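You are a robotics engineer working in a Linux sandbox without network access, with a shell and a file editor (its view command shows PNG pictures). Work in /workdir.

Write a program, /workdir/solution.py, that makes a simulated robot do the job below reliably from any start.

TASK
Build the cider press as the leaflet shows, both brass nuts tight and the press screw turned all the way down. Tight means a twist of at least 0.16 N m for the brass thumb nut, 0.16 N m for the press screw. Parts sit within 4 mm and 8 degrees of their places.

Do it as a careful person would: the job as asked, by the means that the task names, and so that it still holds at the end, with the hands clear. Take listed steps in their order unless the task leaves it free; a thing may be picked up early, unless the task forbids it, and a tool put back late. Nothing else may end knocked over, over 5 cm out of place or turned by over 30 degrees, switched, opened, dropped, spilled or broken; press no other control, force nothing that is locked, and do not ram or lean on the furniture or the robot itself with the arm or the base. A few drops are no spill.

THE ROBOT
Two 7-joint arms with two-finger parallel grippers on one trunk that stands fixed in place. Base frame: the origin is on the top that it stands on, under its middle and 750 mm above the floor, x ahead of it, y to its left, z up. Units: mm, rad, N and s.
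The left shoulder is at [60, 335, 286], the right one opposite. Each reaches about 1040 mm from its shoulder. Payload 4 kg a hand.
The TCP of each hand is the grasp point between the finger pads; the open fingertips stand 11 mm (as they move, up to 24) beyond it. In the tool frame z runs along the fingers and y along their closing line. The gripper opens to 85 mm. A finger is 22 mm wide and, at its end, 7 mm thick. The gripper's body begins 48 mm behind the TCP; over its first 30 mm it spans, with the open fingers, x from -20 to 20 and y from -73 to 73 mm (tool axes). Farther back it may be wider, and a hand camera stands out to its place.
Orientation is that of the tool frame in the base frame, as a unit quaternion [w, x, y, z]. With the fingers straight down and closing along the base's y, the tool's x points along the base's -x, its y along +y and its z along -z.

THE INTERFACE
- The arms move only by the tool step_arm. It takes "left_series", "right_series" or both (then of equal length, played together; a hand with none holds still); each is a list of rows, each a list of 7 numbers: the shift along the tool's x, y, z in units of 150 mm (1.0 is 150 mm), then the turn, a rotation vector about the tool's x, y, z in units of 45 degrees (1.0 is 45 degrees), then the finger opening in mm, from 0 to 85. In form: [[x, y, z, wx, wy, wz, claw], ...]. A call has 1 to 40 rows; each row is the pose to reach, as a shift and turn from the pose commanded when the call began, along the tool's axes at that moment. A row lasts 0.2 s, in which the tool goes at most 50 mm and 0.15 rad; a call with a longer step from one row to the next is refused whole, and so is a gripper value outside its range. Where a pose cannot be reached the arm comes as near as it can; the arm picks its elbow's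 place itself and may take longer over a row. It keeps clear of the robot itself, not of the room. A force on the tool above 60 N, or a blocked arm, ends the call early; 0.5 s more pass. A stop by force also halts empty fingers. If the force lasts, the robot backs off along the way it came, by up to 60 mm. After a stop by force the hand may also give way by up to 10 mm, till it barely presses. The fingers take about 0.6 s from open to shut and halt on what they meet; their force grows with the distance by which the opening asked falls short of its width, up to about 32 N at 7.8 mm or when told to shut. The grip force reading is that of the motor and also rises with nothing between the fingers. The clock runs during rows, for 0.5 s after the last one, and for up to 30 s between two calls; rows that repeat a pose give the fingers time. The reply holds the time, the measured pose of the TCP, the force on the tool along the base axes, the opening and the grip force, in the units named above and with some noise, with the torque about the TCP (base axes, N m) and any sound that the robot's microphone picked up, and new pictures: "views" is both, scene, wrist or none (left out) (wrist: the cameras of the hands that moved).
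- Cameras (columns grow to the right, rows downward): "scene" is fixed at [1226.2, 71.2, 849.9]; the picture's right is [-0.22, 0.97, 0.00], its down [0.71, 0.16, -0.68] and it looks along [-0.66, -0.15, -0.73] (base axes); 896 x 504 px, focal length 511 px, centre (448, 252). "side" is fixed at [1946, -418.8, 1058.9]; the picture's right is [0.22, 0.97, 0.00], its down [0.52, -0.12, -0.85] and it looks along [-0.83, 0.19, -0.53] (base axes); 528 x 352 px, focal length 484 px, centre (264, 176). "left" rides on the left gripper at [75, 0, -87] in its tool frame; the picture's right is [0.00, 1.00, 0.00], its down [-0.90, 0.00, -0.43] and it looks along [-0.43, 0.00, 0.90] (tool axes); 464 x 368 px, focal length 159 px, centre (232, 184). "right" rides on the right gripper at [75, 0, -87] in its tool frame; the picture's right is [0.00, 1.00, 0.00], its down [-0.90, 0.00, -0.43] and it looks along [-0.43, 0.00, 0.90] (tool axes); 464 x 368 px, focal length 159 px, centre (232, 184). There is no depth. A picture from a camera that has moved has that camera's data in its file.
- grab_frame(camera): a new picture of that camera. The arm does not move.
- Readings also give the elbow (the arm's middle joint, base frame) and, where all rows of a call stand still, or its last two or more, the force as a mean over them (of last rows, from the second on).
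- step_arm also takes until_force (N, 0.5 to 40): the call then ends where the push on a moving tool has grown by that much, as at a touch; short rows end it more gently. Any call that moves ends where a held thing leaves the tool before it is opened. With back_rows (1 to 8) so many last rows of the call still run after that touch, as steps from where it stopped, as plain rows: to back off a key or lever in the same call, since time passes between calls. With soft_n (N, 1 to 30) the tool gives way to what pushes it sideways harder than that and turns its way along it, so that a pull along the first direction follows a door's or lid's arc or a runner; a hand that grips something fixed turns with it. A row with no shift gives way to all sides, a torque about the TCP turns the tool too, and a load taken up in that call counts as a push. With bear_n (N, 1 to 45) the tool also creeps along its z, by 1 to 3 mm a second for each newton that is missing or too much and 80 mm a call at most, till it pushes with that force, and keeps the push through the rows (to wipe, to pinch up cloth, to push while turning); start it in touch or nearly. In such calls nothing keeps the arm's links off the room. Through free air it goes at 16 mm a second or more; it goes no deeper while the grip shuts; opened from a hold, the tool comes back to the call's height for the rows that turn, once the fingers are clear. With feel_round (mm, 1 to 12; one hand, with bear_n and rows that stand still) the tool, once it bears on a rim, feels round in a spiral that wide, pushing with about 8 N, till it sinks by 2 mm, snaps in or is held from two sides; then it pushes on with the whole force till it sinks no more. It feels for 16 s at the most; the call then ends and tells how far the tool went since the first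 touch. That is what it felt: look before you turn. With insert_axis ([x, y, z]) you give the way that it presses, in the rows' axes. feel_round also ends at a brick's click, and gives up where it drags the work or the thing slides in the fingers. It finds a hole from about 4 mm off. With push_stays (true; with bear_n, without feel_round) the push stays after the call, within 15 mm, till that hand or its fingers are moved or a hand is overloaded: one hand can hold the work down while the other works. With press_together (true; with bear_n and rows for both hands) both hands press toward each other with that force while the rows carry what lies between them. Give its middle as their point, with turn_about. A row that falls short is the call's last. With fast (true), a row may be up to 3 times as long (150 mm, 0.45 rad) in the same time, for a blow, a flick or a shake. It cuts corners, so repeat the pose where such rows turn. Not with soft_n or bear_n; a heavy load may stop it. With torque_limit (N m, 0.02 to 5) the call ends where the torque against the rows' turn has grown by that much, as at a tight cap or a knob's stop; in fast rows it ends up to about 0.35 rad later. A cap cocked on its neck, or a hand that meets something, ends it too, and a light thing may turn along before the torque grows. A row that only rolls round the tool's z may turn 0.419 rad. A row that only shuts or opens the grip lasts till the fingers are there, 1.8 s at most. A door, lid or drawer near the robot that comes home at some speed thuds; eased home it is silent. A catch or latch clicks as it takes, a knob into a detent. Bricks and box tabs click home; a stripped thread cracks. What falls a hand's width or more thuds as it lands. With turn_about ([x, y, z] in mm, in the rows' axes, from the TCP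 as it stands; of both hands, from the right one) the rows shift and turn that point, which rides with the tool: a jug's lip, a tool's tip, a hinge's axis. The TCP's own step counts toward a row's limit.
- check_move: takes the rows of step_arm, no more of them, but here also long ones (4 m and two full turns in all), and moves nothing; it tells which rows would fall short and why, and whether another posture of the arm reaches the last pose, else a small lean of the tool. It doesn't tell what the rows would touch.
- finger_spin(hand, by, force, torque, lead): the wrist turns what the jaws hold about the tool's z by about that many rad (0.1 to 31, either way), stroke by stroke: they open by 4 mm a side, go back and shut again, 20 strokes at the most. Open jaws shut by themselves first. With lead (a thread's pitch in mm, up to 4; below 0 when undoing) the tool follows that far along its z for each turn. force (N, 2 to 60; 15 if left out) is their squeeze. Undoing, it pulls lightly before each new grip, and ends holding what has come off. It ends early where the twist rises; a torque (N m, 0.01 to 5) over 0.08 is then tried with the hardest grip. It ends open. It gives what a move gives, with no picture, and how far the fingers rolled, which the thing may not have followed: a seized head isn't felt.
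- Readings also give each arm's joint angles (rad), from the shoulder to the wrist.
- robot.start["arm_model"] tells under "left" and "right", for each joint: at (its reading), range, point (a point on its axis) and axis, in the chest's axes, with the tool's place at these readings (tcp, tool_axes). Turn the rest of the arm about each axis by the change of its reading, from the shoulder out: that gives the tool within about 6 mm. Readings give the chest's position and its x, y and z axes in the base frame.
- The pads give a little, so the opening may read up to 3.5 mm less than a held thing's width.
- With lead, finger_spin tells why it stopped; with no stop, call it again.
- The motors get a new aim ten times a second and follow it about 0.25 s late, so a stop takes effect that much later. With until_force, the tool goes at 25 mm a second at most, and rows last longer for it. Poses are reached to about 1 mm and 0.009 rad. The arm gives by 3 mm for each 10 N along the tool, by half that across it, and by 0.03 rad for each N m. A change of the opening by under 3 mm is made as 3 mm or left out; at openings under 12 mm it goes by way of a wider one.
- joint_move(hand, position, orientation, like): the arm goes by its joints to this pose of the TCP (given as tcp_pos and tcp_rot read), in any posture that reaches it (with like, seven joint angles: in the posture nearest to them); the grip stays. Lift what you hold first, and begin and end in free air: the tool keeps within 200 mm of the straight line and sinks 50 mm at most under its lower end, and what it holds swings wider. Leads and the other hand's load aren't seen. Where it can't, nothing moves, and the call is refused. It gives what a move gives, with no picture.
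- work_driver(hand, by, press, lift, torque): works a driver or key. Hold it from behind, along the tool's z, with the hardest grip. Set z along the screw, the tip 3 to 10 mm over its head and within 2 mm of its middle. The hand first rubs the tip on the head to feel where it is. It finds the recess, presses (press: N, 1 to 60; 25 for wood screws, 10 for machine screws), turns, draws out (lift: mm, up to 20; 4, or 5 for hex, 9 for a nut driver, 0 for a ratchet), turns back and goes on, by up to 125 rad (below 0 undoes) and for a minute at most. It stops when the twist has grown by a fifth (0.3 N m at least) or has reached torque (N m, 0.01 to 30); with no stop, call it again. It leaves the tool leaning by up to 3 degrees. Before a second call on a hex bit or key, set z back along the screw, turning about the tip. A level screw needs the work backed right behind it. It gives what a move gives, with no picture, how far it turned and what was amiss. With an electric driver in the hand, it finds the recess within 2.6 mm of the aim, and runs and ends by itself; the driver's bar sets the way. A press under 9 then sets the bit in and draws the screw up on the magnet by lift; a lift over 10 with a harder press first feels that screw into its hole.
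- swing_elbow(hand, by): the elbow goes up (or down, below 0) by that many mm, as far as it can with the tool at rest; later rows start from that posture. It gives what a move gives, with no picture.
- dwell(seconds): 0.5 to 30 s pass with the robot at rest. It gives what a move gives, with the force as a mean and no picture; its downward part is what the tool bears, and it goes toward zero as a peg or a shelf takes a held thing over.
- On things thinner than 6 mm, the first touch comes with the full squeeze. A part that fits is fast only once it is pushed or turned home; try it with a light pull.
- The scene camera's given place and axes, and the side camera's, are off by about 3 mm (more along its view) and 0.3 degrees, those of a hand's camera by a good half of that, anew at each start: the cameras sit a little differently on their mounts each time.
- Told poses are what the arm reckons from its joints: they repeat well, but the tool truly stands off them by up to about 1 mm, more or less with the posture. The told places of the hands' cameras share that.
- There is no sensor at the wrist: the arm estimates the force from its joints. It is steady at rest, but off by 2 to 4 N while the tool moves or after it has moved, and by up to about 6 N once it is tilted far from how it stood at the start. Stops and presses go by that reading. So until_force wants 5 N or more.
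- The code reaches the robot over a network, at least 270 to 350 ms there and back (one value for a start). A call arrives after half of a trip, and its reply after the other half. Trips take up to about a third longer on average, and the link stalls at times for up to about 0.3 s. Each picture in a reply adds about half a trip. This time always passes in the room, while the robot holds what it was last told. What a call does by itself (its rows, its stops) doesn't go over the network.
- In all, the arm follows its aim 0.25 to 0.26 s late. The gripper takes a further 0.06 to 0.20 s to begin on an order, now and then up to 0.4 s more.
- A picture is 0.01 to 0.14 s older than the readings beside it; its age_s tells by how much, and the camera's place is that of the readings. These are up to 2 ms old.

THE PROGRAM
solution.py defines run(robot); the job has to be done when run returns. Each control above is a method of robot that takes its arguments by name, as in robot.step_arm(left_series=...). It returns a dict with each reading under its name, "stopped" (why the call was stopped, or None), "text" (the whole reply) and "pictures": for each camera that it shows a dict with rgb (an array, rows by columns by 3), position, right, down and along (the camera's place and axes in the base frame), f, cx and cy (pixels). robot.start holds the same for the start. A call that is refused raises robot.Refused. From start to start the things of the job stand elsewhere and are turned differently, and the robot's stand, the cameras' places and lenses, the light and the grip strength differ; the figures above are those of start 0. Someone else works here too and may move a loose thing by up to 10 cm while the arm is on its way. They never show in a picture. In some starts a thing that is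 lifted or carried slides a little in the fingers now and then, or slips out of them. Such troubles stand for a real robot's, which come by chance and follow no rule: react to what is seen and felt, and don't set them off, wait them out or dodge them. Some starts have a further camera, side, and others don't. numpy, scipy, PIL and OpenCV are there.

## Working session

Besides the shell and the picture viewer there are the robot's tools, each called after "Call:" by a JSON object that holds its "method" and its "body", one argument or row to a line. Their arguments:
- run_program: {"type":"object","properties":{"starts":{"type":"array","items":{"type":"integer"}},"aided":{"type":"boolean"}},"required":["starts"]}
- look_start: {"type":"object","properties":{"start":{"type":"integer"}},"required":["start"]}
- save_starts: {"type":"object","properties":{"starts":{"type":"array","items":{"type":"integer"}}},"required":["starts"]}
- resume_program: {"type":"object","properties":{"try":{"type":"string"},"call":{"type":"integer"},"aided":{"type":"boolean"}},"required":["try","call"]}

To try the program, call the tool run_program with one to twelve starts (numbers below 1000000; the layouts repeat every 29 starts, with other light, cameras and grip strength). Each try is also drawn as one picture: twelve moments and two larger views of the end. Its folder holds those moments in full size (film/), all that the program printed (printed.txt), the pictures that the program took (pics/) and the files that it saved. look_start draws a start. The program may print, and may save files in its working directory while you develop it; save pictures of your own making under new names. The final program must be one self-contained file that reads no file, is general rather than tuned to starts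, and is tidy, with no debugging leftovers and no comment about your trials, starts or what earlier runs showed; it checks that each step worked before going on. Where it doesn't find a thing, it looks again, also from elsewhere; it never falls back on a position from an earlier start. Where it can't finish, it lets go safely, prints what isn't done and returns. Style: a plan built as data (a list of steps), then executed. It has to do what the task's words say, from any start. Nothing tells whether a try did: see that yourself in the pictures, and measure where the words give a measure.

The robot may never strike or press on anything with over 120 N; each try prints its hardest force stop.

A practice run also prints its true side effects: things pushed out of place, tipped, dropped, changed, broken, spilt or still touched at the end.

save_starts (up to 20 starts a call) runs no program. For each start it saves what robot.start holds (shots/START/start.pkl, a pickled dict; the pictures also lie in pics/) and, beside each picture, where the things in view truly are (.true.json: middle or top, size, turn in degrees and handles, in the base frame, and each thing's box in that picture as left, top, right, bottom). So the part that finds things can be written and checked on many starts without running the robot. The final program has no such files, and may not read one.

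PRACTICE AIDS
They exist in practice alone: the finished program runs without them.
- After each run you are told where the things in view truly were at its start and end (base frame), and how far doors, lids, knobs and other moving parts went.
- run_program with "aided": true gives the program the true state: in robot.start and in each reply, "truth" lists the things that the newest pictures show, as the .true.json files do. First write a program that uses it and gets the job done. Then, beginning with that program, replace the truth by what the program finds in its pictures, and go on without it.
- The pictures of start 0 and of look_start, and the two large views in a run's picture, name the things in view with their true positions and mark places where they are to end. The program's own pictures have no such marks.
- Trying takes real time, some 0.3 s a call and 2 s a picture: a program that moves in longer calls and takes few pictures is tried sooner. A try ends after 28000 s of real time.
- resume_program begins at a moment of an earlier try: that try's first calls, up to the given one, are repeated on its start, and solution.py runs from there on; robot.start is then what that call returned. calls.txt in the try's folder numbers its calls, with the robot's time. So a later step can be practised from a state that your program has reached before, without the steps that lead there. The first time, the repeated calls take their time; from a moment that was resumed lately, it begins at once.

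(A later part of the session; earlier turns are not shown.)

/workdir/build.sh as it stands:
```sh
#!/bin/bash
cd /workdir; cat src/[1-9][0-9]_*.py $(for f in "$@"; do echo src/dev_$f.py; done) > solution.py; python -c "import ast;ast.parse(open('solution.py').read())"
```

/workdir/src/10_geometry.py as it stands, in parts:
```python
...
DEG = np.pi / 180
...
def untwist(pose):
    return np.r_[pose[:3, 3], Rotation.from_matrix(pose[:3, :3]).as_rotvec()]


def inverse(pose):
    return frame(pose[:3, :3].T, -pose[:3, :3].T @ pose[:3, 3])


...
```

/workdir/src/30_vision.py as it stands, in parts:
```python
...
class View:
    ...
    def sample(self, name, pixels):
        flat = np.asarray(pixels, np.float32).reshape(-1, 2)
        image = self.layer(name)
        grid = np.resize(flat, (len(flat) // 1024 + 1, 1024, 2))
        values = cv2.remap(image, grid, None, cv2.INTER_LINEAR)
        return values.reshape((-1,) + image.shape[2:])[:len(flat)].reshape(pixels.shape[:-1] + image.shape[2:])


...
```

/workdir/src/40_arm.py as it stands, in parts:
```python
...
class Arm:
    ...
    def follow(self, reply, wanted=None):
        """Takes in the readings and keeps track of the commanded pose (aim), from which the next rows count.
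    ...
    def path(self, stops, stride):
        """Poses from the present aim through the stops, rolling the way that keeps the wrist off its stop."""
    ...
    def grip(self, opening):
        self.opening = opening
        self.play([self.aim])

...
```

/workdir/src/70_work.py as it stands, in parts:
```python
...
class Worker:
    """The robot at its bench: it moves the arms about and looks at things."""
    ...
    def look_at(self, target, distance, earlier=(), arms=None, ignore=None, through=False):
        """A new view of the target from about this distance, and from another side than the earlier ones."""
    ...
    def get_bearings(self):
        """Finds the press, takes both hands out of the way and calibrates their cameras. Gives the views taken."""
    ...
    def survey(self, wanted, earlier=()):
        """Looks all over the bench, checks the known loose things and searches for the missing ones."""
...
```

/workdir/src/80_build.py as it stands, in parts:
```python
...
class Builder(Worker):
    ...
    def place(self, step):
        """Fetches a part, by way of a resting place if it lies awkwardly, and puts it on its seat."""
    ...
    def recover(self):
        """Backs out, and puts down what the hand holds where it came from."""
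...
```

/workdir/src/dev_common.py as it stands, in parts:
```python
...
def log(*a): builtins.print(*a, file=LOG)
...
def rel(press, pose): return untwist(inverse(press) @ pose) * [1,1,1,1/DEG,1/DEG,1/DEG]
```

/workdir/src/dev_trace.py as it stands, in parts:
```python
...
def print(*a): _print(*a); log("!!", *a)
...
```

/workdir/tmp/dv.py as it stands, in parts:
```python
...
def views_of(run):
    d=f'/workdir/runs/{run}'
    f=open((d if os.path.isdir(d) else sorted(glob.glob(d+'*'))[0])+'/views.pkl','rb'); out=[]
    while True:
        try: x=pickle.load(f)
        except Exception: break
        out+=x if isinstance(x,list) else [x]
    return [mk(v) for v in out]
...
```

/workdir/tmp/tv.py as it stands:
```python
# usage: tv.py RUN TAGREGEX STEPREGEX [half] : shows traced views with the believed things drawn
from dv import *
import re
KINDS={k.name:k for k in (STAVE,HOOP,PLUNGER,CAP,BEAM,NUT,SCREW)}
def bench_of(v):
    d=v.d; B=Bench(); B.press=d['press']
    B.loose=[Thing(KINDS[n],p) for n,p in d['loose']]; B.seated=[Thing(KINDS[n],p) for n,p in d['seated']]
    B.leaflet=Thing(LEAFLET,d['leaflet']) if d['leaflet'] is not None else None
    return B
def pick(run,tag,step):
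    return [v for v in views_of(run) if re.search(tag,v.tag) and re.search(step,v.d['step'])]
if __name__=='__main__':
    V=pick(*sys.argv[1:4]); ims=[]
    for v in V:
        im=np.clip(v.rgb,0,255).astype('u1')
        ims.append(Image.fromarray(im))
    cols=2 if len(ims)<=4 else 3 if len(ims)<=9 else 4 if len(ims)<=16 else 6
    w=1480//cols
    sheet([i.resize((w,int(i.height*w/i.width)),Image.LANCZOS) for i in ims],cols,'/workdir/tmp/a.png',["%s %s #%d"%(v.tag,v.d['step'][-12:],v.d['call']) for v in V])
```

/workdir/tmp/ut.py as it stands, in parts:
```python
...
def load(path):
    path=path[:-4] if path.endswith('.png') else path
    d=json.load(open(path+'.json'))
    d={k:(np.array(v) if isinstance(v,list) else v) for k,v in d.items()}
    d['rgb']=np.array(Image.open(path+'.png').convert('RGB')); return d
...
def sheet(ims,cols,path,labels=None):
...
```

```bash
cd /workdir && grep -n "== put the screw" -A45 runs/021_start0/log.txt | cut -c1-330; echo; grep -n "== put the plunger" -B2 -A60 runs/021_start1/log.txt | cut -c1-220 | head -120
```

```text
225:== put the screw into the beam  #340 1763s
226-  locate examine 2 screw(-182.2,-22.3,34.8 t89 a82 y169.8) 0.51 col 0.39 1.6s
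227-  plan left w54 tip [ 3.51 -2.02 50.17] lean 49/40 ease 1.00/1.00 -> screw(0.0,0.0,199.0 t0 a0 y45.0) 2.2s
228-  take_hold screw sup 0.49 d [ 1.03 -0.06 -1.17] [-0.89  0.01 -0.78] 1
229-  width 54.7
230-   #352 step_arm t=1350.5 the left upper arm leant on something, up to 83 N | hardest press of base, trunk or arm so far: 83 N | stopped in row 9 (left hand): the arm was blocked (upper arm on something outside); the commanded pose is now the measured one
231-!! put the screw into the beam: the left arm was stopped: stopped in row 9 (left hand): the arm was blocked (upper arm on something outside); the commanded pose is now the measured one
232-   #353 step_arm t=1353.0 the left upper arm leant on something, up to 25 N | hardest press of base, trunk or arm so far: 83 N
233-   #354 step_arm t=1354.0 hardest press of base, trunk or arm so far: 83 N
234-!! put the screw into the beam: it found no way there; nothing moved
235-   #355 step_arm t=1356.9 hardest press of base, trunk or arm so far: 83 N
236-   #356 step_arm t=1357.9 hardest press of base, trunk or arm so far: 83 N
237-!! put the screw into the beam: it found no way there; nothing moved
238-   #357 step_arm t=1360.1 left hand out of reach, approached as far as the arm can: row 4 (row 4: joint 6, 7 at its end (1 is at the shoulder); short by 8.0 mm and 0.0 rad) | hardest press of base, trunk or arm so far: 83 N
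239-    off [-9.26  5.81 20.45] [-1.02  0.15  0.65] [ 1.44  1.2   2.4   1.04  1.97 -2.06 -3.06]
240-   #358 step_arm t=1361.1 hardest press of base, trunk or arm so far: 83 N
241-!! put the screw into the beam: it found no way there; nothing moved
242-   #359 step_arm t=1363.0 left hand out of reach, approached as far as the arm can: row 3 (row 3: joint 6, 7 at its end (1 is at the shoulder); short by 9.0 mm and 0.017 rad) | hardest press of base, trunk or arm so far: 83 N
243-    off [-13.05   7.84  26.85] [-3.63  1.31  7.29] [ 1.44  1.17  2.4   1.    1.98 -2.07 -3.06]
244-   #360 step_arm t=1364.0 hardest press of base, trunk or arm so far: 83 N
245-   #361 step_arm t=1365.3 hardest press of base, trunk or arm so far: 83 N
246-!! Not done: put the screw into the beam; turn the screw down
247-END #361 1824s
248-cpu 100s mem 288 MB

137-  feel touch [  0.28   0.89 108.79] left 1.6 F [-2.9, 3.0, -1.7]
138-  see_seated hoop sup 0.57 d [0.2 1.5 0. ] [-0.79  0.15  0.59] 1
139:== put the plunger in  #227 779s
140-  locate examine 2 plunger(-164.3,67.2,13.3 t1 a-82 y10.0) 0.31 col 0.90 3.8s
141-!! put the plunger in: the plunger is no longer where it was
142-  locate search 9 plunger(-166.5,66.0,21.0 t0 a-16 y20.0) 0.51 col 0.86 5.7s
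143-STOCK 36s 0 beam(264.8,-61.8,18.0 t0 a-1 y0.1) screw(-174.6,-168.7,25.7 t90 a-96 y-5.4) cap(174.9,-120.0,17.0 t0 a129 y-29.9) nut(361.7,-128.3,19.0 t0 a-4 y-119.9) nut(297.2,-140.4,19.0 t0 a-17 y179.8) plunger(-166.5
144:== put the plunger in  #252 831s
145-  locate examine 2 plunger(-164.2,67.3,12.7 t0 a-51 y10.0) 0.31 col 0.90 3.9s
146-!! put the plunger in: the plunger is no longer where it was
147-    off [0.52 1.92 1.5 ] [-0.16  4.47 -8.75] [-0.45  0.42 -0.2   1.23  0.08  1.5   1.27]
148-  locate search 9 plunger(-165.9,66.0,21.0 t0 a-92 y9.9) 0.46 col 0.85 7.1s
149-STOCK 50s 0 beam(264.8,-61.8,18.0 t0 a-1 y0.1) screw(-174.6,-168.7,25.7 t90 a-96 y-5.4) cap(174.9,-120.0,17.0 t0 a129 y-29.9) nut(361.7,-128.3,19.0 t0 a-4 y-119.9) nut(297.2,-140.4,19.0 t0 a-17 y179.8) plunger(-165.9
150:== put the plunger in  #279 904s
151-    off [-1.62 -0.91 -0.43] [-2.45 -1.42  2.24] [ 0.85  0.58 -0.34  2.    0.32  0.62 -0.88]
152-  locate examine 2 plunger(-164.2,66.0,21.0 t0 a-25 y0.0) 0.45 col 0.89 4.0s
153-  plan left w30 tip [-0.  0. 57.] lean 0/0 ease 1.00/1.00 -> plunger(0.0,0.0,54.0 t0 a0 y15.0) 0.2s
154-  take_hold plunger sup 0.35 d [ 0.59  1.16 -0.  ] [-0.  0.  0.] 1
155-  width 29.9
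156-  see_load plunger sup 0.41 d [-0.27 -0.03 -0.01] [-0.   -0.72 -0.  ] 1
157-  sieve None
158-  feel touch [-0.37 -0.7  41.9 ] left 4.9 F [-0.3, 1.2, 2.1]
159-  see_seated plunger sup 0.47 d [-0.11  0.13  0.  ] [0.14 0.31 0.  ] 1
160-== put the cap on the plunger  #295 963s
161-    off [ 0.17  1.57 -0.14] [-3.86 -1.04  7.93] [ 0.34  1.02 -0.06  1.01  0.06  1.11 -0.92]
162-  locate examine 2 nut(174.5,-119.9,19.0 t0 a-66 y0.0) 0.42 col 0.96 0.7s
163-  locate examine 2 cap(174.5,-120.5,17.0 t0 a-18 y90.0) 0.54 col 0.89 0.5s
164-  plan left w32 tip [-0.   0.   2.5] lean 0/0 ease 0.81/1.00 -> cap(0.0,0.0,128.0 t0 a0 y30.0) 0.5s
165-  take_hold cap sup 0.60 d [ 0.07 -0.03  0.  ] [ 0. -0.  0.] 1
166-  width 31.7
167-  see_load cap sup 0.43 d [0.95 0.03 0.  ] [-0.   -0.18  0.  ] 1
168-  see_guide plunger sup 0.39 d [-0.15  0.43  0.  ] [0. 0. 0.] 1
169-  feel touch [  0.26   0.62 120.21] left 5.2 F [-3.5, 1.8, 2.0]
170-  see_seated cap sup 0.55 d [0.44 0.42 0.  ] [0.01 0.02 0.  ] 1
171-== put the beam on the posts  #311 1007s
172-  locate examine 2 beam(263.8,-62.6,18.0 t0 a-8 y0.2) 0.63 col 0.61 1.2s
173-  plan left w34 tip [ 0.  -0.   2.5] lean 0/0 ease 0.87/1.00 -> beam(0.0,0.0,160.0 t0 a0 y180.0) 0.1s
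174-  take_hold beam sup 0.74 d [ 0.5   0.01 -0.  ] [-0.    0.   -0.12] 1
175-  width 33.8
176-  see_load beam sup 0.54 d [ 0.58 -0.1  -0.  ] [-0.   -0.31 -0.11] 1
177-  see_guide hoop sup 0.52 d [-1.11  1.28 -0.  ] [-0.   -0.   -0.57] 1
178-  feel touch [ -1.45   1.14 151.2 ] left 5.2 F [-1.3, 1.4, -0.7]
179-  see_seated beam sup 0.65 d [ 0.02 -0.25  0.  ] [ 0.02 -0.04  1.02] 1
180-== put nut 1 on its post  #328 1062s
181-  locate examine 2 nut(360.7,-130.4,19.0 t0 a-21 y-89.9) 0.54 col 0.56 0.7s
182-  locate examine 2 cap(361.1,-130.9,15.9 t18 a152 y120.0) 0.46 col 0.46 0.4s
183-  plan none 0.0s 24
184-  plan left w28 tip [3.09 3.09 6.75] lean 20/20 ease 0.83/1.00 -> nut(210.0,-85.0,19.0 t0 a0 y-60.0) 2.3s
185-  take_hold nut sup 0.65 d [-0.   -0.79 -0.  ] [ 0. -0. -0.] 1
186-  width 28.1
187-  see_load nut sup 0.46 d [ 0.5   0.01 -0.  ] [-0.   -0.06 -0.  ] 1
188-  feel touch [209.96 -84.99   9.08] left 5.1 F [-0.6, 3.2, 2.6]
189-  locate examine 2 nut(209.7,-85.2,19.0 t0 a51 y30.0) 0.58 col 0.93 0.7s
190-  locate examine 2 cap(209.5,-83.9,14.1 t16 a-72 y-59.9) 0.43 col 0.81 0.5s
191-  plan left w28 tip [-0.   0.   3.5] lean 0/0 ease 1.00/1.00 -> nut(-86.0,0.0,184.0 t0 a0 y105.0) 0.0s
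192-  take_hold nut sup 0.71 d [ 0.42  0.53 -0.  ] [-0. -0. -0.] 1
193-  width 29.5
194-    off [-0.6  -0.51  1.5 ] [-1.08 -0.17  1.34] [ 0.68  0.47 -0.04  1.53  0.01  1.13 -1.5 ]
195-  see_load nut sup 0.44 d [-0.05 -0.01  0.  ] [-0.   -0.01 -0.  ] 1
196-  see_guide beam sup 0.65 d [1.2  0.38 0.  ] [-0.   -0.    1.03] 1
197-  feel touch [-85.23  -1.26 180.  ] left 11.0 F [-1.4, 2.2, 2.2]
198-  feel touch [-83.61  -1.62 180.3 ] left 11.3 F [-2.3, 3.1, 3.6]
199-  feel touch [-86.04   0.44 172.3 ] left 3.3 F [-2.5, 1.0, 2.3]
200-  see_seated nut sup 0.60 d [-0.67  1.18  0.  ] [-0.01 -0.    0.  ] 1
201-== tighten nut 1  #363 1171s
202-  plan left w28 tip [ 0.  -0.   3.5] lean 0/0 ease 1.00/1.00 -> nut(-84.8,-1.1,184.0 t0 a160 y106.0) 0.0s
203-  take_hold nut sup 0.54 d [3.48 0.01 0.01] [-0. -0.  0.] 1
204-  width 27.7
205-  feel touch [-88.05   0.72 201.3 ] left 4.2 F [-2.5, 2.2, -0.4]
206-   #370 finger_spin t=1070.4 fingers rolled: 13.963 | strokes: 5
207-   #371 finger_spin t=1142.4 fingers rolled: 15.708 | strokes: 6
208-   #372 finger_spin t=1204.8 fingers rolled: 9.652 | strokes: 6 | stopped: the twist at the wrist rose to the torque asked for
209-  see_seated nut sup 0.47 d [0.05 0.04 0.  ] [-0.01  0.01  0.  ] 1
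210-== put nut 2 on its post  #374 1610s
```

```bash
cd /workdir && grep -v "^    off" runs/021_start4/log.txt | grep -v "see_load\|sieve \|see_seated\|width" | cut -c1-250 | sed -n 1,100p
```

```text
FIT left [484.21  11.02   0.     0.     0.   785.24] [ 1.91  0.08  3.4   1.24 -1.76  3.17]
FIT right [483.55  11.38   0.     0.     0.   788.23] [-2.97  0.45 -3.66 -3.4   5.83  3.77]
  locate search 17 hoop(265.6,50.5,17.0 t0 a157 y179.8) 0.64 col 0.49 4.0s
  locate search 17 beam(265.0,-63.0,18.0 t0 a-14 y-0.3) 0.61 col 0.61 4.8s
  locate search 17 plunger(-165.2,65.0,21.0 t0 a-90 y0.0) 0.48 col 0.72 20.1s
  locate search 17 screw(-372.0,337.2,34.2 t65 a-21 y37.0) 0.18 col 0.80 6.1s
  locate search 17 screw(-63.7,181.5,24.6 t68 a157 y-147.1) 0.42 col 0.79 8.6s
  locate search 17 nut(148.3,-123.2,19.0 t0 a135 y0.0) 0.36 col 0.79 3.6s
  locate search 17 cap(148.9,-123.5,17.0 t0 a-106 y90.0) 0.62 col 0.71 3.5s
  locate search 17 nut(66.4,-166.6,11.2 t13 a-89 y-90.0) 0.74 col 0.47 3.2s
  locate search 17 cap(65.8,-165.8,14.0 t27 a126 y120.1) 0.52 col 0.34 2.7s
  locate search 17 nut(311.9,-119.4,19.0 t0 a1 y-60.0) 0.61 col 0.68 1.8s
  locate search 17 cap(311.4,-118.9,17.0 t0 a169 y0.1) 0.40 col 0.63 1.6s
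STOCK 127s 12 hoop(265.6,50.5,17.0 t0 a157 y179.8) beam(265.0,-63.0,18.0 t0 a-14 y-0.3) plunger(-165.2,65.0,21.0 t0 a-90 y0.0) screw(-63.7,181.5,24.6 t68 a157 y-147.1) cap(148.9,-123.5,17.0 t0 a-106 y90.0) nut(66.4,-166.6,11.2 t13 a-89 y-90.0) nut(31
== set stave 1  #42 171s
  plan left w10 tip [-0.   -2.08 66.18] lean 10/10 ease 1.00/1.00 -> stave(51.2,13.7,71.0 t0 a0 y15.0) 0.2s
  feel touch [52.13 12.83 26.96] left 5.0 F [0.6, 1.3, 1.3]
== set stave 2  #53 222s
  plan left w10 tip [-0.   -0.87 65.66] lean 10/10 ease 1.00/1.00 -> stave(51.2,-13.7,71.0 t0 a0 y-15.0) 0.3s
  feel touch [ 51.81 -14.19  26.9 ] left 4.9 F [-0.9, 1.2, 1.8]
== set stave 3  #64 254s
  plan left w10 tip [-0.   -2.08 66.18] lean 10/10 ease 1.00/1.00 -> stave(-51.2,13.7,71.0 t0 a0 y-15.0) 0.1s
   #69 step_arm t=209.0 heard: thud | stopped in row 9 (left hand): the held thing left the tool; the commanded pose is now the measured one
!! set stave 3: the stave slipped out of the fingers
  locate search 9 stave(49.3,14.2,53.0 t0 a0 y0.0) 0.00 col 0.00 0.9s
  locate search 9 stave(219.1,-40.1,53.0 t0 a0 y0.0) 0.00 col 0.00 1.2s
  locate search 9 stave(-169.5,65.1,53.0 t0 a0 y0.0) 0.00 col 0.00 0.7s
  locate search 9 stave(303.5,-40.1,53.0 t0 a0 y0.0) 0.00 col 0.00 1.1s
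  locate search 9 stave(-321.7,-80.2,53.0 t0 a0 y0.0) 0.00 col 0.00 0.9s
  locate search 2 stave(52.8,10.7,53.0 t0 a0 y0.0) 0.00 col 0.00 0.7s
  locate search 2 stave(227.7,-48.8,53.0 t0 a0 y0.0) 0.00 col 0.00 0.6s
  locate search 2 stave(-169.5,68.6,53.0 t0 a0 y0.0) 0.00 col 0.00 0.8s
  locate search 2 stave(329.3,-52.2,53.0 t0 a0 y0.0) 0.00 col 0.00 0.7s
  locate search 2 stave(-321.7,-80.2,53.0 t0 a0 y0.0) 0.00 col 0.00 0.6s
STOCK 104s 9 hoop(265.6,50.5,17.0 t0 a157 y179.8) beam(265.0,-63.0,18.0 t0 a-14 y-0.3) plunger(-165.2,65.0,21.0 t0 a-90 y0.0) screw(-63.7,181.5,24.6 t68 a157 y-147.1) cap(148.9,-123.5,17.0 t0 a-106 y90.0) nut(66.4,-166.6,11.2 t13 a-89 y-90.0) nut(311
== set stave 3  #110 374s
  plan left w10 tip [-0.   -2.08 66.18] lean 10/10 ease 1.00/1.00 -> stave(-51.2,13.7,71.0 t0 a0 y-15.0) 0.1s
  feel touch [-51.36  12.64  27.22] left 5.2 F [0.1, 1.0, 0.5]
== set stave 4  #121 407s
  plan left w10 tip [-0.   -0.87 65.66] lean 10/10 ease 1.00/1.00 -> stave(-51.2,-13.7,71.0 t0 a0 y15.0) 0.2s
  feel touch [-51.31 -14.33  27.27] left 5.3 F [0.0, 2.0, 2.8]
== set stave 5  #132 437s
  plan left w10 tip [-0.  0. 66.] lean 0/0 ease 1.00/1.00 -> stave(37.5,37.5,71.0 t0 a0 y45.0) 0.0s
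  feel touch [37.68 36.61 29.6 ] left 7.6 F [0.3, 0.4, 1.5]
== set stave 6  #143 469s
  plan left w10 tip [-0.  0. 66.] lean 0/0 ease 0.86/1.00 -> stave(13.7,51.2,71.0 t0 a0 y-105.0) 0.0s
  feel touch [14.25 49.83 26.9 ] left 4.9 F [0.2, 0.3, 0.9]
== set stave 7  #154 505s
  plan left w10 tip [-0.  0. 66.] lean 0/0 ease 1.00/1.00 -> stave(-13.7,51.2,71.0 t0 a0 y105.0) 0.0s
  feel touch [-13.59  50.68  27.4 ] left 5.4 F [-0.9, 0.5, 0.9]
== set stave 8  #165 540s
  plan left w10 tip [-0.  0. 66.] lean 0/0 ease 1.00/1.00 -> stave(-37.5,37.5,71.0 t0 a0 y-45.0) 0.0s
  feel touch [-36.86  36.97  27.2 ] left 5.2 F [-0.5, 1.8, 0.4]
== set stave 9  #176 573s
  plan left w10 tip [-0.  0. 66.] lean 0/0 ease 0.58/0.58 -> stave(-37.5,-37.5,71.0 t0 a0 y-135.0) 0.1s
  feel touch [-37.46 -38.88  27.1 ] left 5.1 F [-1.0, 0.9, 1.4]
== set stave 10  #187 607s
  plan left w10 tip [-0.  0. 66.] lean 0/0 ease 1.00/1.00 -> stave(-13.7,-51.2,71.0 t0 a0 y75.0) 0.0s
  feel touch [-14.22 -52.26  26.9 ] left 4.9 F [-0.7, 1.1, 2.0]
== set stave 11  #198 641s
  plan left w10 tip [-0.  0. 66.] lean 0/0 ease 1.00/1.00 -> stave(13.7,-51.2,71.0 t0 a0 y105.0) 0.0s
   #203 step_arm t=575.6 heard: thud | stopped in row 13 (left hand): the held thing left the tool; the commanded pose is now the measured one
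!! set stave 11: the stave slipped out of the fingers
  locate search 9 stave(39.2,35.3,53.0 t0 a0 y0.0) 0.00 col 0.00 0.9s
  locate search 9 stave(17.8,52.5,53.0 t0 a0 y0.0) 0.00 col 0.00 0.7s
  locate search 9 stave(52.9,14.0,53.0 t0 a0 y0.0) 0.00 col 0.00 0.8s
  locate search 9 stave(-24.2,82.5,20.7 t92 a-1 y88.8) 0.42 col 0.75 1.0s
  locate search 9 stave(-36.3,-43.1,53.0 t0 a0 y0.0) 0.00 col 0.00 0.9s
  locate search 9 stave(-171.2,66.7,53.0 t0 a0 y0.0) 0.00 col 0.00 1.0s
  locate search 2 stave(-15.4,81.9,19.0 t90 a-0 y89.5) 0.57 col 0.82 0.6s
  locate search 2 stave(52.9,7.6,53.0 t0 a0 y0.0) 0.00 col 0.00 0.7s
  locate search 2 stave(17.8,52.5,53.0 t0 a0 y0.0) 0.00 col 0.00 0.6s
  locate search 2 stave(47.7,19.2,53.0 t0 a0 y0.0) 0.00 col 0.00 0.6s
  locate search 2 stave(-20.7,-13.9,53.0 t0 a0 y0.0) 0.00 col 0.00 0.6s
  locate search 2 stave(-190.1,89.2,53.0 t0 a0 y0.0) 0.00 col 0.00 0.5s
STOCK 124s 1 hoop(265.6,50.5,17.0 t0 a157 y179.8) beam(265.0,-63.0,18.0 t0 a-14 y-0.3) plunger(-165.2,65.0,21.0 t0 a-90 y0.0) screw(-63.7,181.5,24.6 t68 a157 y-147.1) cap(148.9,-123.5,17.0 t0 a-106 y90.0) nut(66.4,-166.6,11.2 t13 a-89 y-90.0) nut(311
== set stave 11  #250 784s
  locate examine 2 stave(9.4,80.5,20.1 t91 a-0 y89.6) 0.41 col 0.70 0.7s
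  plan none 0.1s 4
  plan none 0.1s 16
  plan none 0.3s 3
!! set stave 11: there is no way to take the stave
  locate search 9 stave(59.8,18.0,53.0 t0 a0 y0.0) 0.00 col 0.00 0.3s
  locate search 9 stave(56.3,14.0,53.0 t0 a0 y0.0) 0.00 col 0.00 0.9s
  locate search 9 stave(54.4,12.6,53.0 t0 a0 y0.0) 0.00 col 0.00 0.9s
  locate search 9 stave(191.6,-48.0,53.0 t0 a87 y89.7) 0.39 col 0.53 0.7s
  locate search 9 stave(-43.1,-15.6,53.0 t0 a0 y0.0) 0.00 col 0.00 0.6s
  locate search 2 stave(215.7,-49.8,53.0 t0 a0 y0.0) 0.00 col 0.00 0.7s
  locate search 2 stave(49.5,14.6,53.0 t0 a0 y0.0) 0.00 col 0.00 0.7s
  locate search 2 stave(56.3,14.0,53.0 t0 a0 y0.0) 0.00 col 0.00 0.6s
  locate search 2 stave(49.3,7.4,53.0 t0 a0 y0.0) 0.00 col 0.00 0.7s
  locate search 2 stave(-24.2,-34.6,53.0 t0 a0 y0.0) 0.00 col 0.00 0.7s
STOCK 105s 1 hoop(265.6,50.5,17.0 t0 a157 y179.8) beam(265.0,-63.0,18.0 t0 a-14 y-0.3) plunger(-165.2,65.0,21.0 t0 a-90 y0.0) screw(-63.7,181.5,24.6 t68 a157 y-147.1) cap(148.9,-123.5,17.0 t0 a-106 y90.0) nut(66.4,-166.6,11.2 t13 a-89 y-90.0) nut(311
== set stave 11  #295 904s
  locate examine 2 stave(27.8,80.7,20.5 t92 a0 y90.5) 0.32 col 0.69 0.6s
!! set stave 11: the stave is no longer where it was
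  locate search 9 stave(-41.8,14.3,53.0 t0 a0 y0.0) 0.00 col 0.00 1.1s
  locate search 9 stave(-41.8,-17.4,53.0 t0 a0 y0.0) 0.00 col 0.00 0.9s
  locate search 9 stave(34.0,33.6,53.0 t0 a0 y0.0) 0.00 col 0.00 0.7s
  locate search 9 stave(-5.6,85.7,22.8 t92 a-1 y89.4) 0.31 col 0.84 1.2s
```

```bash
cd /workdir && grep -n "slipp\|left the\|thud\|sound" runs/0{14,19,20,21}_*/log.txt runs/014_*/printed.txt 2>/dev/null | cut -c1-260 | head -20; head -5 runs/021_start4/calls.txt | cut -c1-200
```

```text
runs/019_start7/log.txt:85:   #147 step_arm t=414.5 stopped in row 6 (left hand): the held thing left the tool; the commanded pose is now the measured one
runs/019_start7/log.txt:86:!! set stave 7: the stave slipped out of the fingers
runs/021_start4/log.txt:32:   #69 step_arm t=209.0 heard: thud | stopped in row 9 (left hand): the held thing left the tool; the commanded pose is now the measured one
runs/021_start4/log.txt:33:!! set stave 3: the stave slipped out of the fingers
runs/021_start4/log.txt:108:   #203 step_arm t=575.6 heard: thud | stopped in row 13 (left hand): the held thing left the tool; the commanded pose is now the measured one
runs/021_start4/log.txt:109:!! set stave 11: the stave slipped out of the fingers
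1 5.3 s step_arm
2 10.9 s step_arm
3 13.9 s step_arm
4 15.3 s step_arm
5 19.4 s step_arm
```

```bash
cd /workdir/tmp && cat > t_v.py <<'E'
from tv import *
V=views_of(sys.argv[1]); lo,hi=int(sys.argv[2]),int(sys.argv[3])
V=[v for v in V if lo<=v.d['call']<=hi]
print([(v.tag,v.d['call']) for v in V])
ims=[Image.fromarray(v.rgb) for v in V][:12]
sheet([i.resize((464,int(i.height*464/i.width)),Image.LANCZOS) for i in ims],4 if len(ims)>9 else 3,'/workdir/tmp/a.png',["%s #%d"%(v.tag,v.d['call']) for v in V][:12])
E
python t_v.py 021_start4 204 228
```

```text
[('survey', 206), ('survey', 208), ('survey', 210), ('survey', 212), ('survey', 214), ('survey', 216), ('survey', 218), ('survey', 220), ('survey', 222), ('room', 224), ('room', 224), ('search', 226), ('search', 228)]
```

View /workdir/tmp/a.png

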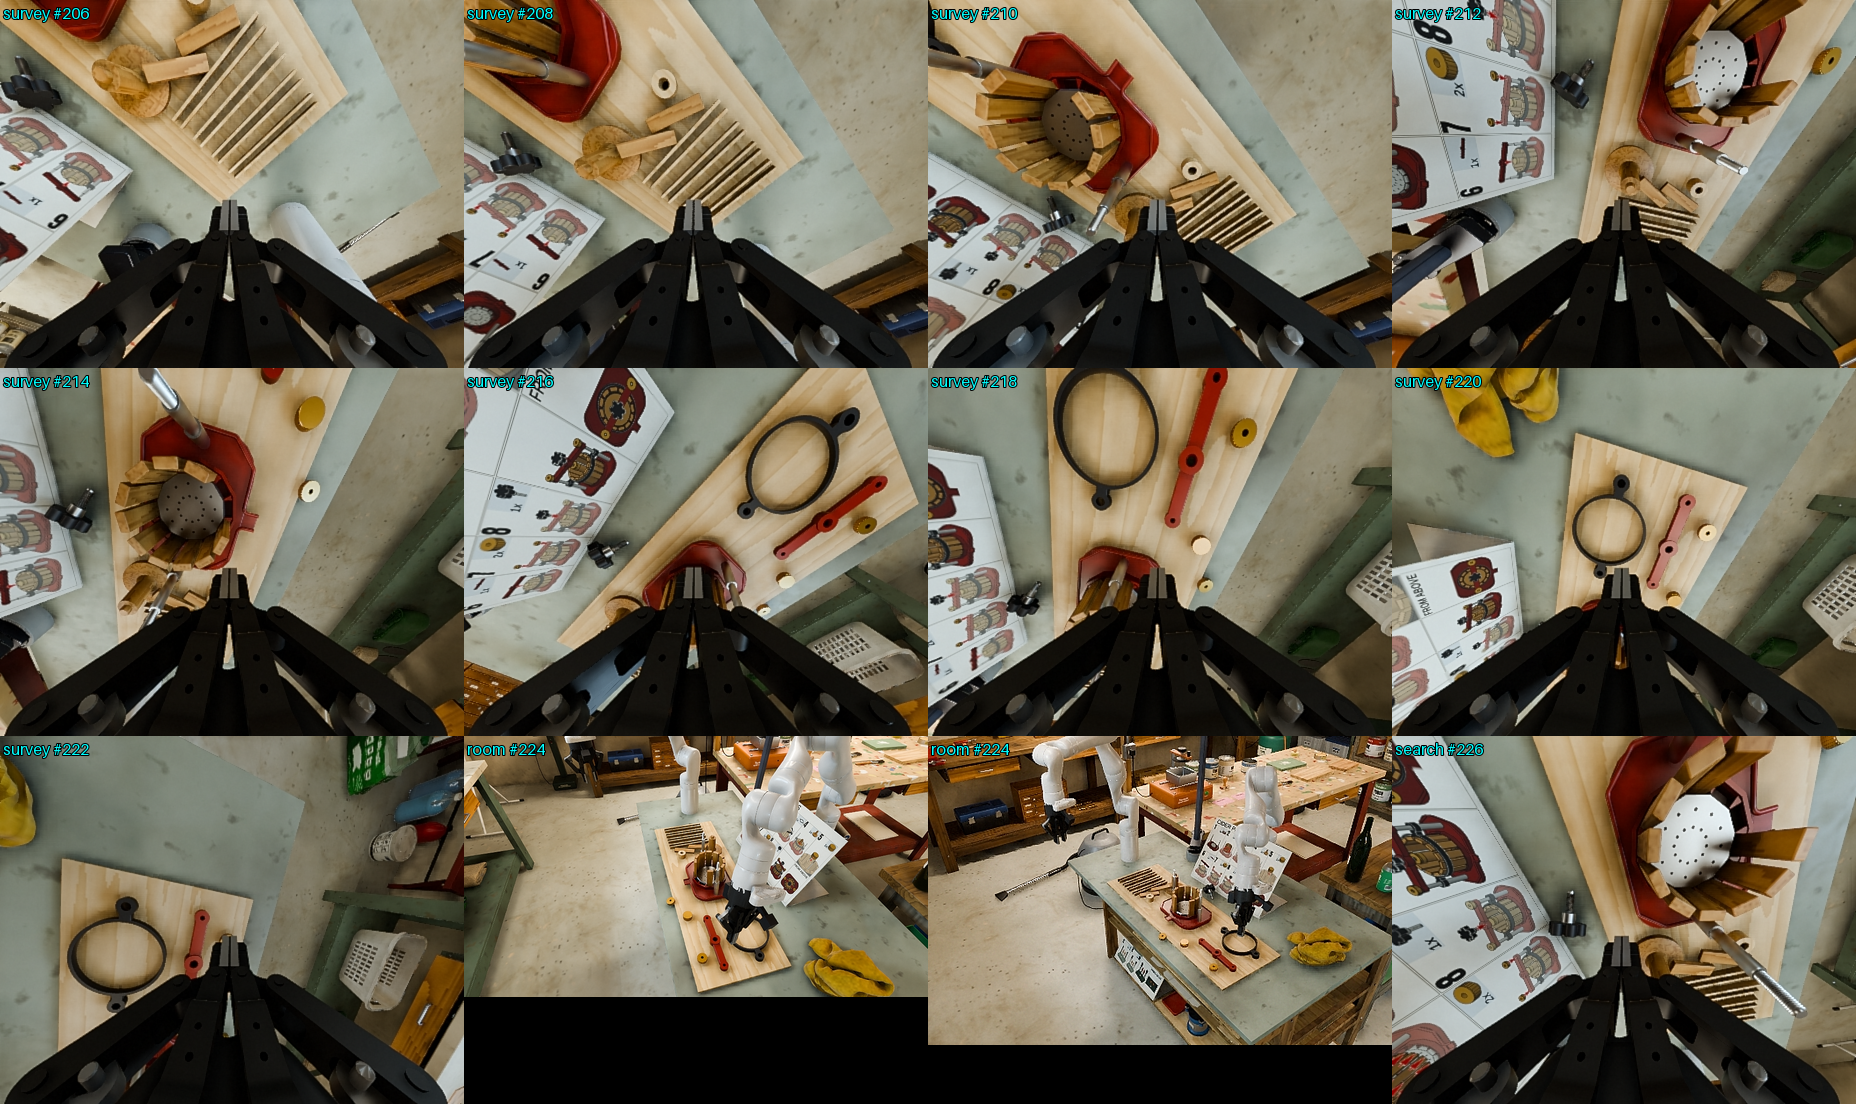

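```bash
cd /workdir && cat > src/dev_drop.py <<'E'

import random
DROP = dict(chance=lambda b: 0.0, count=0)
_travel = Worker.travel
def travel(self, goal):
    arm = self.arm
    if not (arm.load and random.random() < DROP["chance"](self)):
        return _travel(self, goal)
    def move(*stops, **k):
        del arm.move
        poses = arm.path(stops, 35.0)
        k = random.randint(min(3, len(poses) - 1), max(3, len(poses) - 3))
        poses = poses[:min(k + 3, 40)]
        rows = [[*(m[:3] / 150).tolist(), *(m[3:] / (45 * DEG)).tolist(), 0.0 if i < k else arm.load.width + 8] for i, m in enumerate(untwist(inverse(arm.aim) @ p) for p in poses)]
        DROP["count"] += 1
        log("  DROP", arm.load.kind.name, "row", k, rel(self.bench.press, poses[min(k, len(poses) - 1)] @ arm.load.pose)[:3])
        arm.follow(self.robot.step_arm(views="none", **{arm.side + "_series": rows}))
        arm.grip(0)
    arm.move = move
    _travel(self, goal)
Worker.travel = travel
random.seed()
E
cat > src/dev_dropdata.py <<'E'

def trial(b):
    b.survey(b.wanted, b.get_bearings())
    staves = random.sample(range(12), 6)
    for i, step in enumerate(list(b.to_do)):
        if isinstance(step, Place):
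            DROP["chance"] = lambda b: float(i in staves or i >= 12)
            n = DROP["count"]
            try:
                b.place(step)
            except (Trouble, b.robot.Refused) as e:
                log("!!", e)
                try:
                    at = b.arm.pose[:3, 3] * (1, 1, 0) + 30 * Z
                    DROP["chance"] = lambda b: 0
                    b.recover()
                    if DROP["count"] > n:
                        b.arm.opening = 24.0
                        log("  AT", at)
                        vs = []
                        for _ in range(4):
                            vs.append(b.look_at(at, 230, vs, through=True))
                except (Trouble, b.robot.Refused) as e:
                    log("!!", e)
        b.to_do.pop(0)
E
./build.sh common trace drop dropdata && pgrep -af "mem.txt" | head -3; free -m | head -2
```

```text
               total        used        free      shared  buff/cache   available
Mem:            3984         366        3516          13         328        3618
```

Call:
{"method": "run_program", "body": {
  "starts": [0,2,5,8,3],
  "aided": true
}}

```text
start 0: the program ran to its end; ended at 943 s after 345 calls; force stops 0; side effects: cp hoop was dropped, not set down; cp beam was dropped, not set down; cp plunger was dropped, not set down; cp thrust was dropped, not set down; picture: runs/022_start0/film.png
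truly, at the start (base frame, mm): oak stave middle [283.0, -304.0, 53.0], turned 45.0 degrees; oak stave middle [313.0, -274.0, 53.0], turned 45.0 degrees; oak stave middle [342.0, -245.0, 53.0], turned 45.0 degrees; oak stave middle [372.0, -215.0, 53.0], turned 45.0 degrees; oak stave middle [241.0, -262.0, 53.0], turned 45.0 degrees; oak stave middle [270.0, -232.0, 53.0], turned 45.0 degrees; oak stave middle [300.0, -202.0, 53.0], turned 45.0 degrees; oak stave middle [330.0, -172.0, 53.0], turned 45.0 degrees; oak stave middle [198.0, -219.0, 53.0], turned 45.0 degrees; oak stave middle [228.0, -189.0, 53.0], turned 45.0 degrees; oak stave middle [257.0, -160.0, 53.0], turned 45.0 degrees; oak stave middle [287.0, -130.0, 53.0], turned 45.0 degrees; iron hoop middle [635.0, 235.0, 17.0], turned 45.0 degrees; oak plunger middle [322.0, -60.0, 53.0], turned 45.0 degrees; thrust cap middle [792.0, 101.0, 17.0], turned 62.0 degrees; press beam middle [716.0, 154.0, 18.0], turned 45.0 degrees
truly, at the end (base frame, mm): oak stave middle [410.0, -193.0, 22.0], turned -135.0 degrees; oak stave middle [308.0, -243.0, 20.0], turned -137.0 degrees; oak stave middle [458.0, -35.0, 71.0], turned -120.0 degrees; oak stave middle [511.0, 56.0, 71.0], turned 60.0 degrees; oak stave middle [238.0, -200.0, 20.0], turned 45.0 degrees; oak stave middle [428.0, 15.0, 72.0], turned 0.0 degrees; oak stave middle [485.0, 64.0, 71.0], turned 90.0 degrees; oak stave middle [531.0, 37.0, 71.0], turned 30.0 degrees; oak stave middle [537.0, 11.0, 71.0], turned 180.0 degrees; oak stave middle [288.0, -158.0, 53.0], turned 53.0 degrees; oak stave middle [301.0, -116.0, 25.0], turned -135.0 degrees; oak stave middle [351.0, -16.0, 20.0], turned 40.0 degrees; iron hoop middle [593.0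, 149.0, 17.0], turned 105.0 degrees; oak plunger middle [487.0, 11.0, 86.0], turned -23.0 degrees; thrust cap middle [621.0, 42.0, 25.0], turned 146.0 degrees; press beam middle [629.0, 121.0, 36.0], turned 42.0 degrees
The press is built.

start 2: the program ran to its end; ended at 987 s after 351 calls; force stops 0; side effects: cp plunger was dropped, not set down; cp hoop was dropped, not set down; cp beam was dropped, not set down; cp nut1 was dropped, not set down; picture: runs/022_start2/film.png
truly, at the start (base frame, mm): oak stave middle [283.0, -304.0, 53.0], turned 45.0 degrees; oak stave middle [313.0, -274.0, 53.0], turned 45.0 degrees; oak stave middle [342.0, -245.0, 53.0], turned 45.0 degrees; oak stave middle [372.0, -215.0, 53.0], turned 45.0 degrees; oak stave middle [241.0, -262.0, 53.0], turned 45.0 degrees; oak stave middle [270.0, -232.0, 53.0], turned 45.0 degrees; oak stave middle [300.0, -202.0, 53.0], turned 45.0 degrees; oak stave middle [330.0, -172.0, 53.0], turned 45.0 degrees; oak stave middle [198.0, -219.0, 53.0], turned 45.0 degrees; oak stave middle [228.0, -189.0, 53.0], turned 45.0 degrees; oak stave middle [257.0, -160.0, 53.0], turned 45.0 degrees; oak stave middle [287.0, -130.0, 53.0], turned 45.0 degrees; iron hoop middle [635.0, 235.0, 17.0], turned 45.0 degrees; oak plunger middle [322.0, -60.0, 53.0], turned 45.0 degrees; thrust cap middle [674.0, -33.0, 14.0], turned -143.0 degrees; press beam middle [716.0, 154.0, 18.0], turned 45.0 degrees
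truly, at the end (base frame, mm): oak stave middle [401.0, -90.0, 14.0], turned -86.0 degrees; oak stave middle [361.0, 165.0, 5.0], turned 143.0 degrees; oak stave middle [458.0, -35.0, 71.0], turned 60.0 degrees; oak stave middle [510.0, 57.0, 71.0], turned 60.0 degrees; oak stave middle [312.0, -273.0, 20.0], turned 45.0 degrees; oak stave middle [431.0, 10.0, 71.0], turned 0.0 degrees; oak stave middle [485.0, 64.0, 71.0], turned 90.0 degrees; oak stave middle [496.0, 18.0, 47.0], turned 41.0 degrees; oak stave middle [242.0, -204.0, 53.0], turned 44.0 degrees; oak stave middle [485.0, -42.0, 71.0], turned 90.0 degrees; oak stave middle [458.0, 56.0, 71.0], turned 121.0 degrees; oak stave middle [438.0, -16.0, 71.0], turned 30.0 degrees; iron hoop middle [576.0, 201.0, 17.0], turned 56.0 degrees; oak plunger middle [238.0, -45.0, 35.0], turned -86.0 degrees; thrust cap middle [532.0, -13.0, 50.0], turned -38.0 degrees; press beam middle [690.0, 162.0, 18.0], turned 45.0 degrees
The press is built.

start 5: the program ran to its end; ended at 1117 s after 441 calls; force stops 0; side effects: cp stave2 is still touched; cp plunger was dropped, not set down; cp thrust was dropped, not set down; cp nut1 was dropped, not set down; cp beam was dropped, not set down; cp hoop was dropped, not set down; picture: runs/022_start5/film.png
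truly, at the start (base frame, mm): oak stave middle [283.0, -304.0, 53.0], turned 45.0 degrees; oak stave middle [313.0, -274.0, 53.0], turned 45.0 degrees; oak stave middle [342.0, -245.0, 53.0], turned 45.0 degrees; oak stave middle [372.0, -215.0, 53.0], turned 45.0 degrees; oak stave middle [241.0, -262.0, 53.0], turned 45.0 degrees; oak stave middle [270.0, -232.0, 53.0], turned 45.0 degrees; oak stave middle [300.0, -202.0, 53.0], turned 45.0 degrees; oak stave middle [330.0, -172.0, 53.0], turned 45.0 degrees; oak stave middle [198.0, -219.0, 53.0], turned 45.0 degrees; oak stave middle [228.0, -189.0, 53.0], turned 45.0 degrees; oak stave middle [257.0, -160.0, 53.0], turned 45.0 degrees; oak stave middle [287.0, -130.0, 53.0], turned 45.0 degrees; iron hoop middle [635.0, 235.0, 17.0], turned 45.0 degrees; oak plunger middle [322.0, -60.0, 53.0], turned 45.0 degrees; thrust cap middle [728.0, 22.0, 14.0], turned -57.0 degrees; press beam middle [716.0, 154.0, 18.0], turned 45.0 degrees
truly, at the end (base frame, mm): oak stave middle [283.0, -304.0, 53.0], turned 45.0 degrees; oak stave middle [410.0, -150.0, 77.0], turned -24.0 degrees; oak stave middle [458.0, -35.0, 71.0], turned -120.0 degrees; oak stave middle [511.0, 57.0, 71.0], turned 58.0 degrees; oak stave middle [241.0, -262.0, 53.0], turned 45.0 degrees; oak stave middle [482.0, -135.0, 14.0], turned -129.0 degrees; oak stave middle [375.0, -139.0, 14.0], turned -129.0 degrees; oak stave middle [475.0, 101.0, 42.0], turned 133.0 degrees; oak stave middle [198.0, -219.0, 53.0], turned 45.0 degrees; oak stave middle [477.0, -26.0, 86.0], turned -5.0 degrees; oak stave middle [485.0, -44.0, 71.0], turned 90.0 degrees; oak stave middle [429.0, 13.0, 47.0], turned -20.0 degrees; iron hoop middle [515.0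, 89.0, 39.0], turned -74.0 degrees; oak plunger middle [288.0, 45.0, 31.0], turned -77.0 degrees; thrust cap middle [659.0, 34.0, 17.0], turned -48.0 degrees; press beam middle [682.0, 165.0, 18.0], turned 47.0 degrees
The press is built.

start 8: the program ran to its end; ended at 946 s after 343 calls; force stops 0; side effects: cp screw on the floor; cp hoop was dropped, not set down; cp thrust was dropped, not set down; cp beam was dropped, not set down; cp plunger was dropped, not set down; picture: runs/022_start8/film.png
truly, at the start (base frame, mm): oak stave middle [283.0, -304.0, 53.0], turned 45.0 degrees; oak stave middle [313.0, -274.0, 53.0], turned 45.0 degrees; oak stave middle [342.0, -245.0, 53.0], turned 45.0 degrees; oak stave middle [372.0, -215.0, 53.0], turned 45.0 degrees; oak stave middle [241.0, -262.0, 53.0], turned 45.0 degrees; oak stave middle [270.0, -232.0, 53.0], turned 45.0 degrees; oak stave middle [300.0, -202.0, 53.0], turned 45.0 degrees; oak stave middle [330.0, -172.0, 53.0], turned 45.0 degrees; oak stave middle [198.0, -219.0, 53.0], turned 45.0 degrees; oak stave middle [228.0, -189.0, 53.0], turned 45.0 degrees; oak stave middle [257.0, -160.0, 53.0], turned 45.0 degrees; oak stave middle [287.0, -130.0, 53.0], turned 45.0 degrees; iron hoop middle [635.0, 235.0, 17.0], turned 45.0 degrees; oak plunger middle [322.0, -60.0, 53.0], turned 45.0 degrees; thrust cap middle [690.0, 24.0, 17.0], turned -43.0 degrees; press beam middle [716.0, 154.0, 18.0], turned 45.0 degrees
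truly, at the end (base frame, mm): oak stave middle [512.0, -37.0, 71.0], turned -60.0 degrees; oak stave middle [318.0, -210.0, 67.0], turned 58.0 degrees; oak stave middle [487.0, 14.0, 47.0], turned -128.0 degrees; oak stave middle [511.0, 57.0, 71.0], turned 60.0 degrees; oak stave middle [529.0, -9.0, 74.0], turned 151.0 degrees; oak stave middle [355.0, -131.0, 26.0], turned -135.0 degrees; oak stave middle [484.0, 64.0, 71.0], turned 90.0 degrees; oak stave middle [530.0, 37.0, 71.0], turned 30.0 degrees; oak stave middle [200.0, -221.0, 53.0], turned 45.0 degrees; oak stave middle [461.0, -52.0, 47.0], turned 60.0 degrees; oak stave middle [350.0, -112.0, 14.0], turned 148.0 degrees; oak stave middle [396.0, 59.0, 31.0], turned -30.0 degrees; iron hoop middle [497.0, 33.0, 105.0], turned -160.0 degrees; oak plunger middle [400.0, -13.0, 88.0], turned -46.0 degrees; thrust cap middle [660.0, 25.0, 17.0], turned -47.0 degrees; press beam middle [705.0, 135.0, 18.0], turned 67.0 degrees
The press is built.

start 3: the program ran to its end; ended at 922 s after 338 calls; force stops 0; side effects: cp hoop was dropped, not set down; cp thrust was dropped, not set down; cp nut2 was dropped, not set down; cp beam was dropped, not set down; cp nut1 was dropped, not set down; cp screw was dropped, not set down; picture: runs/022_start3/film.png
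truly, at the start (base frame, mm): oak stave middle [247.0, -269.0, 53.0], turned 45.0 degrees; oak stave middle [277.0, -239.0, 53.0], turned 45.0 degrees; oak stave middle [307.0, -209.0, 53.0], turned 45.0 degrees; oak stave middle [337.0, -180.0, 53.0], turned 45.0 degrees; oak stave middle [205.0, -226.0, 53.0], turned 45.0 degrees; oak stave middle [235.0, -197.0, 53.0], turned 45.0 degrees; oak stave middle [264.0, -167.0, 53.0], turned 45.0 degrees; oak stave middle [294.0, -137.0, 53.0], turned 45.0 degrees; oak stave middle [163.0, -184.0, 53.0], turned 45.0 degrees; oak stave middle [192.0, -154.0, 53.0], turned 45.0 degrees; oak stave middle [222.0, -124.0, 53.0], turned 45.0 degrees; oak stave middle [252.0, -95.0, 53.0], turned 45.0 degrees; iron hoop middle [600.0, 270.0, 17.0], turned 45.0 degrees; oak plunger middle [286.0, -25.0, 53.0], turned 45.0 degrees; thrust cap middle [707.0, 89.0, 17.0], turned -37.0 degrees; press beam middle [680.0, 190.0, 18.0], turned 45.0 degrees
truly, at the end (base frame, mm): oak stave middle [247.0, -268.0, 53.0], turned 47.0 degrees; oak stave middle [403.0, 72.0, 71.0], turned 150.0 degrees; oak stave middle [351.0, -101.0, 53.0], turned 53.0 degrees; oak stave middle [335.0, -183.0, 53.0], turned 45.0 degrees; oak stave middle [494.0, 19.0, 71.0], turned -30.0 degrees; oak stave middle [363.0, -24.0, 52.0], turned 15.0 degrees; oak stave middle [449.0, 99.0, 71.0], turned 90.0 degrees; oak stave middle [494.0, 72.0, 71.0], turned 30.0 degrees; oak stave middle [405.0, -19.0, 71.0], turned 142.0 degrees; oak stave middle [449.0, -7.0, 71.0], turned 90.0 degrees; oak stave middle [422.0, 92.0, 71.0], turned 120.0 degrees; oak stave middle [254.0, -91.0, 53.0], turned 45.0 degrees; iron hoop middle [603.0, 266.0,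 17.0], turned 45.0 degrees; oak plunger middle [286.0, -25.0, 53.0], turned 45.0 degrees; thrust cap middle [448.0, 44.0, 50.0], turned -5.0 degrees; press beam middle [682.0, 190.0, 18.0], turned 45.0 degrees
The press is built.
```

```bash
cd /workdir && grep -h "DROP" runs/022_start*/log.txt | cut -c1-60 | paste - - - | head -24; cat > tmp/t_v2.py <<'E'
from tv import *
ims=[];labs=[]
for run in sys.argv[1:]:
    V=[v for v in views_of(run) if v.tag=='trial' and 'stave' in v.d['step']]
    seen=set()
    for v in V:
        if v.d['step'] in seen: continue
        seen.add(v.d['step']); ims.append(Image.fromarray(v.rgb[:260,50:414])); labs.append("%s %s #%d"%(run[-6:],v.d['step'][4:],v.d['call']))
sheet(ims,5,'/workdir/tmp/a.png',labs)
E
cd tmp && python t_v2.py 022_start0 022_start2 022_start8
```

```text
  DROP stave row 8 [-113.81   22.55  209.79]	  DROP stave row 8 [-175.68   43.96  169.5 ]	  DROP stave row 7 [-221.01  -17.82  210.1 ]
  DROP stave row 6 [-259.53   22.42  210.1 ]	  DROP stave row 8 [-210.34  -63.88  129.68]	  DROP stave row 4 [-310.73  -24.26  129.5 ]
  DROP hoop row 12 [133.09  47.37 233.04]	  DROP plunger row 14 [ -0.    0.  218.9]	  DROP cap row 11 [ 55.56 -30.71 190.75]
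  DROP beam row 7 [185.86 -24.17 234.6 ]	  DROP nut row 8 [329.32 -28.57 112.44]	  DROP screw row 18 [-14.23 -14.35 198.16]
  DROP stave row 14 [ 51.19 -13.72 181.73]	  DROP stave row 13 [ 13.72  51.19 169.6 ]	  DROP stave row 14 [-98.42  22.91 210.2 ]
  DROP stave row 7 [-215.37  -49.37  169.3 ]	  DROP stave row 5 [-310.76  -24.41  169.9 ]	  DROP stave row 5 [-331.36   33.7   209.6 ]
  DROP hoop row 7 [199.24  40.37 232.69]	  DROP plunger row 7 [-115.21   45.68  219.2 ]	  DROP cap row 15 [ 25.7  -43.1  132.75]
  DROP beam row 4 [251.31 -35.09 204.33]	  DROP nut row 5 [359.93 -96.88 111.27]	  DROP nut row 13 [159.96 -42.81 233.4 ]
  DROP stave row 4 [-238.98  -79.96  210.3 ]	  DROP stave row 5 [-207.74   35.88  210.2 ]	  DROP stave row 7 [-177.87  -38.25  209.9 ]
  DROP stave row 10 [-132.63   18.35  210.  ]	  DROP stave row 3 [-365.    -79.62  169.5 ]	  DROP stave row 16 [-80.69 -14.85 210.  ]
  DROP hoop row 4 [265.76  51.96 203.14]	  DROP cap row 11 [ -0.  -0. 194.]	  DROP beam row 4 [265.58 -62.02 205.01]
  DROP nut row 7 [312.04  17.68 232.8 ]	  DROP nut row 6 [208.1  -64.81 232.9 ]	  DROP screw row 4 [-193.86  -60.12  253.42]
  DROP stave row 12 [ 19.06 -13.93 210.1 ]	  DROP stave row 9 [-82.45  18.08 210.  ]	  DROP stave row 12 [-112.9    20.46  209.7 ]
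  DROP stave row 10 [-165.85  -58.91  169.8 ]	  DROP stave row 11 [-130.49  -37.79  169.7 ]	  DROP stave row 13 [-28.01 -23.39 210.7 ]
  DROP hoop row 20 [ 35.92  28.57 232.92]	  DROP plunger row 11 [-87.91  34.88 219.4 ]	  DROP cap row 6 [ 139.88 -123.84  193.7 ]
  DROP beam row 5 [248.61 -30.14 235.  ]	  DROP nut row 4 [ 297.72 -107.73  110.85]	  DROP nut row 4 [  84.88 -113.98  152.59]
  DROP stave row 11 [-51.19  13.72 181.73]	  DROP stave row 12 [-51.19 -13.72 178.6 ]	  DROP stave row 6 [-192.56   43.38  169.5 ]
  DROP stave row 5 [-290.93  -13.51  209.4 ]	  DROP stave row 11 [-100.84  -20.29  209.9 ]	  DROP stave row 3 [-365.1    40.04  178.16]
  DROP hoop row 23 [ 17.65  -1.62 233.39]	  DROP plunger row 19 [-19.38   7.74 219.3 ]	  DROP cap row 4 [ 134.75 -117.66  151.6 ]
  DROP beam row 5 [248.08 -31.43 234.7 ]	  DROP nut row 12 [224.41 -41.85 110.45]	  DROP nut row 3 [ 239.31 -128.46  110.93]
  DROP screw row 3 [-100.73 -123.61  128.12]		
```

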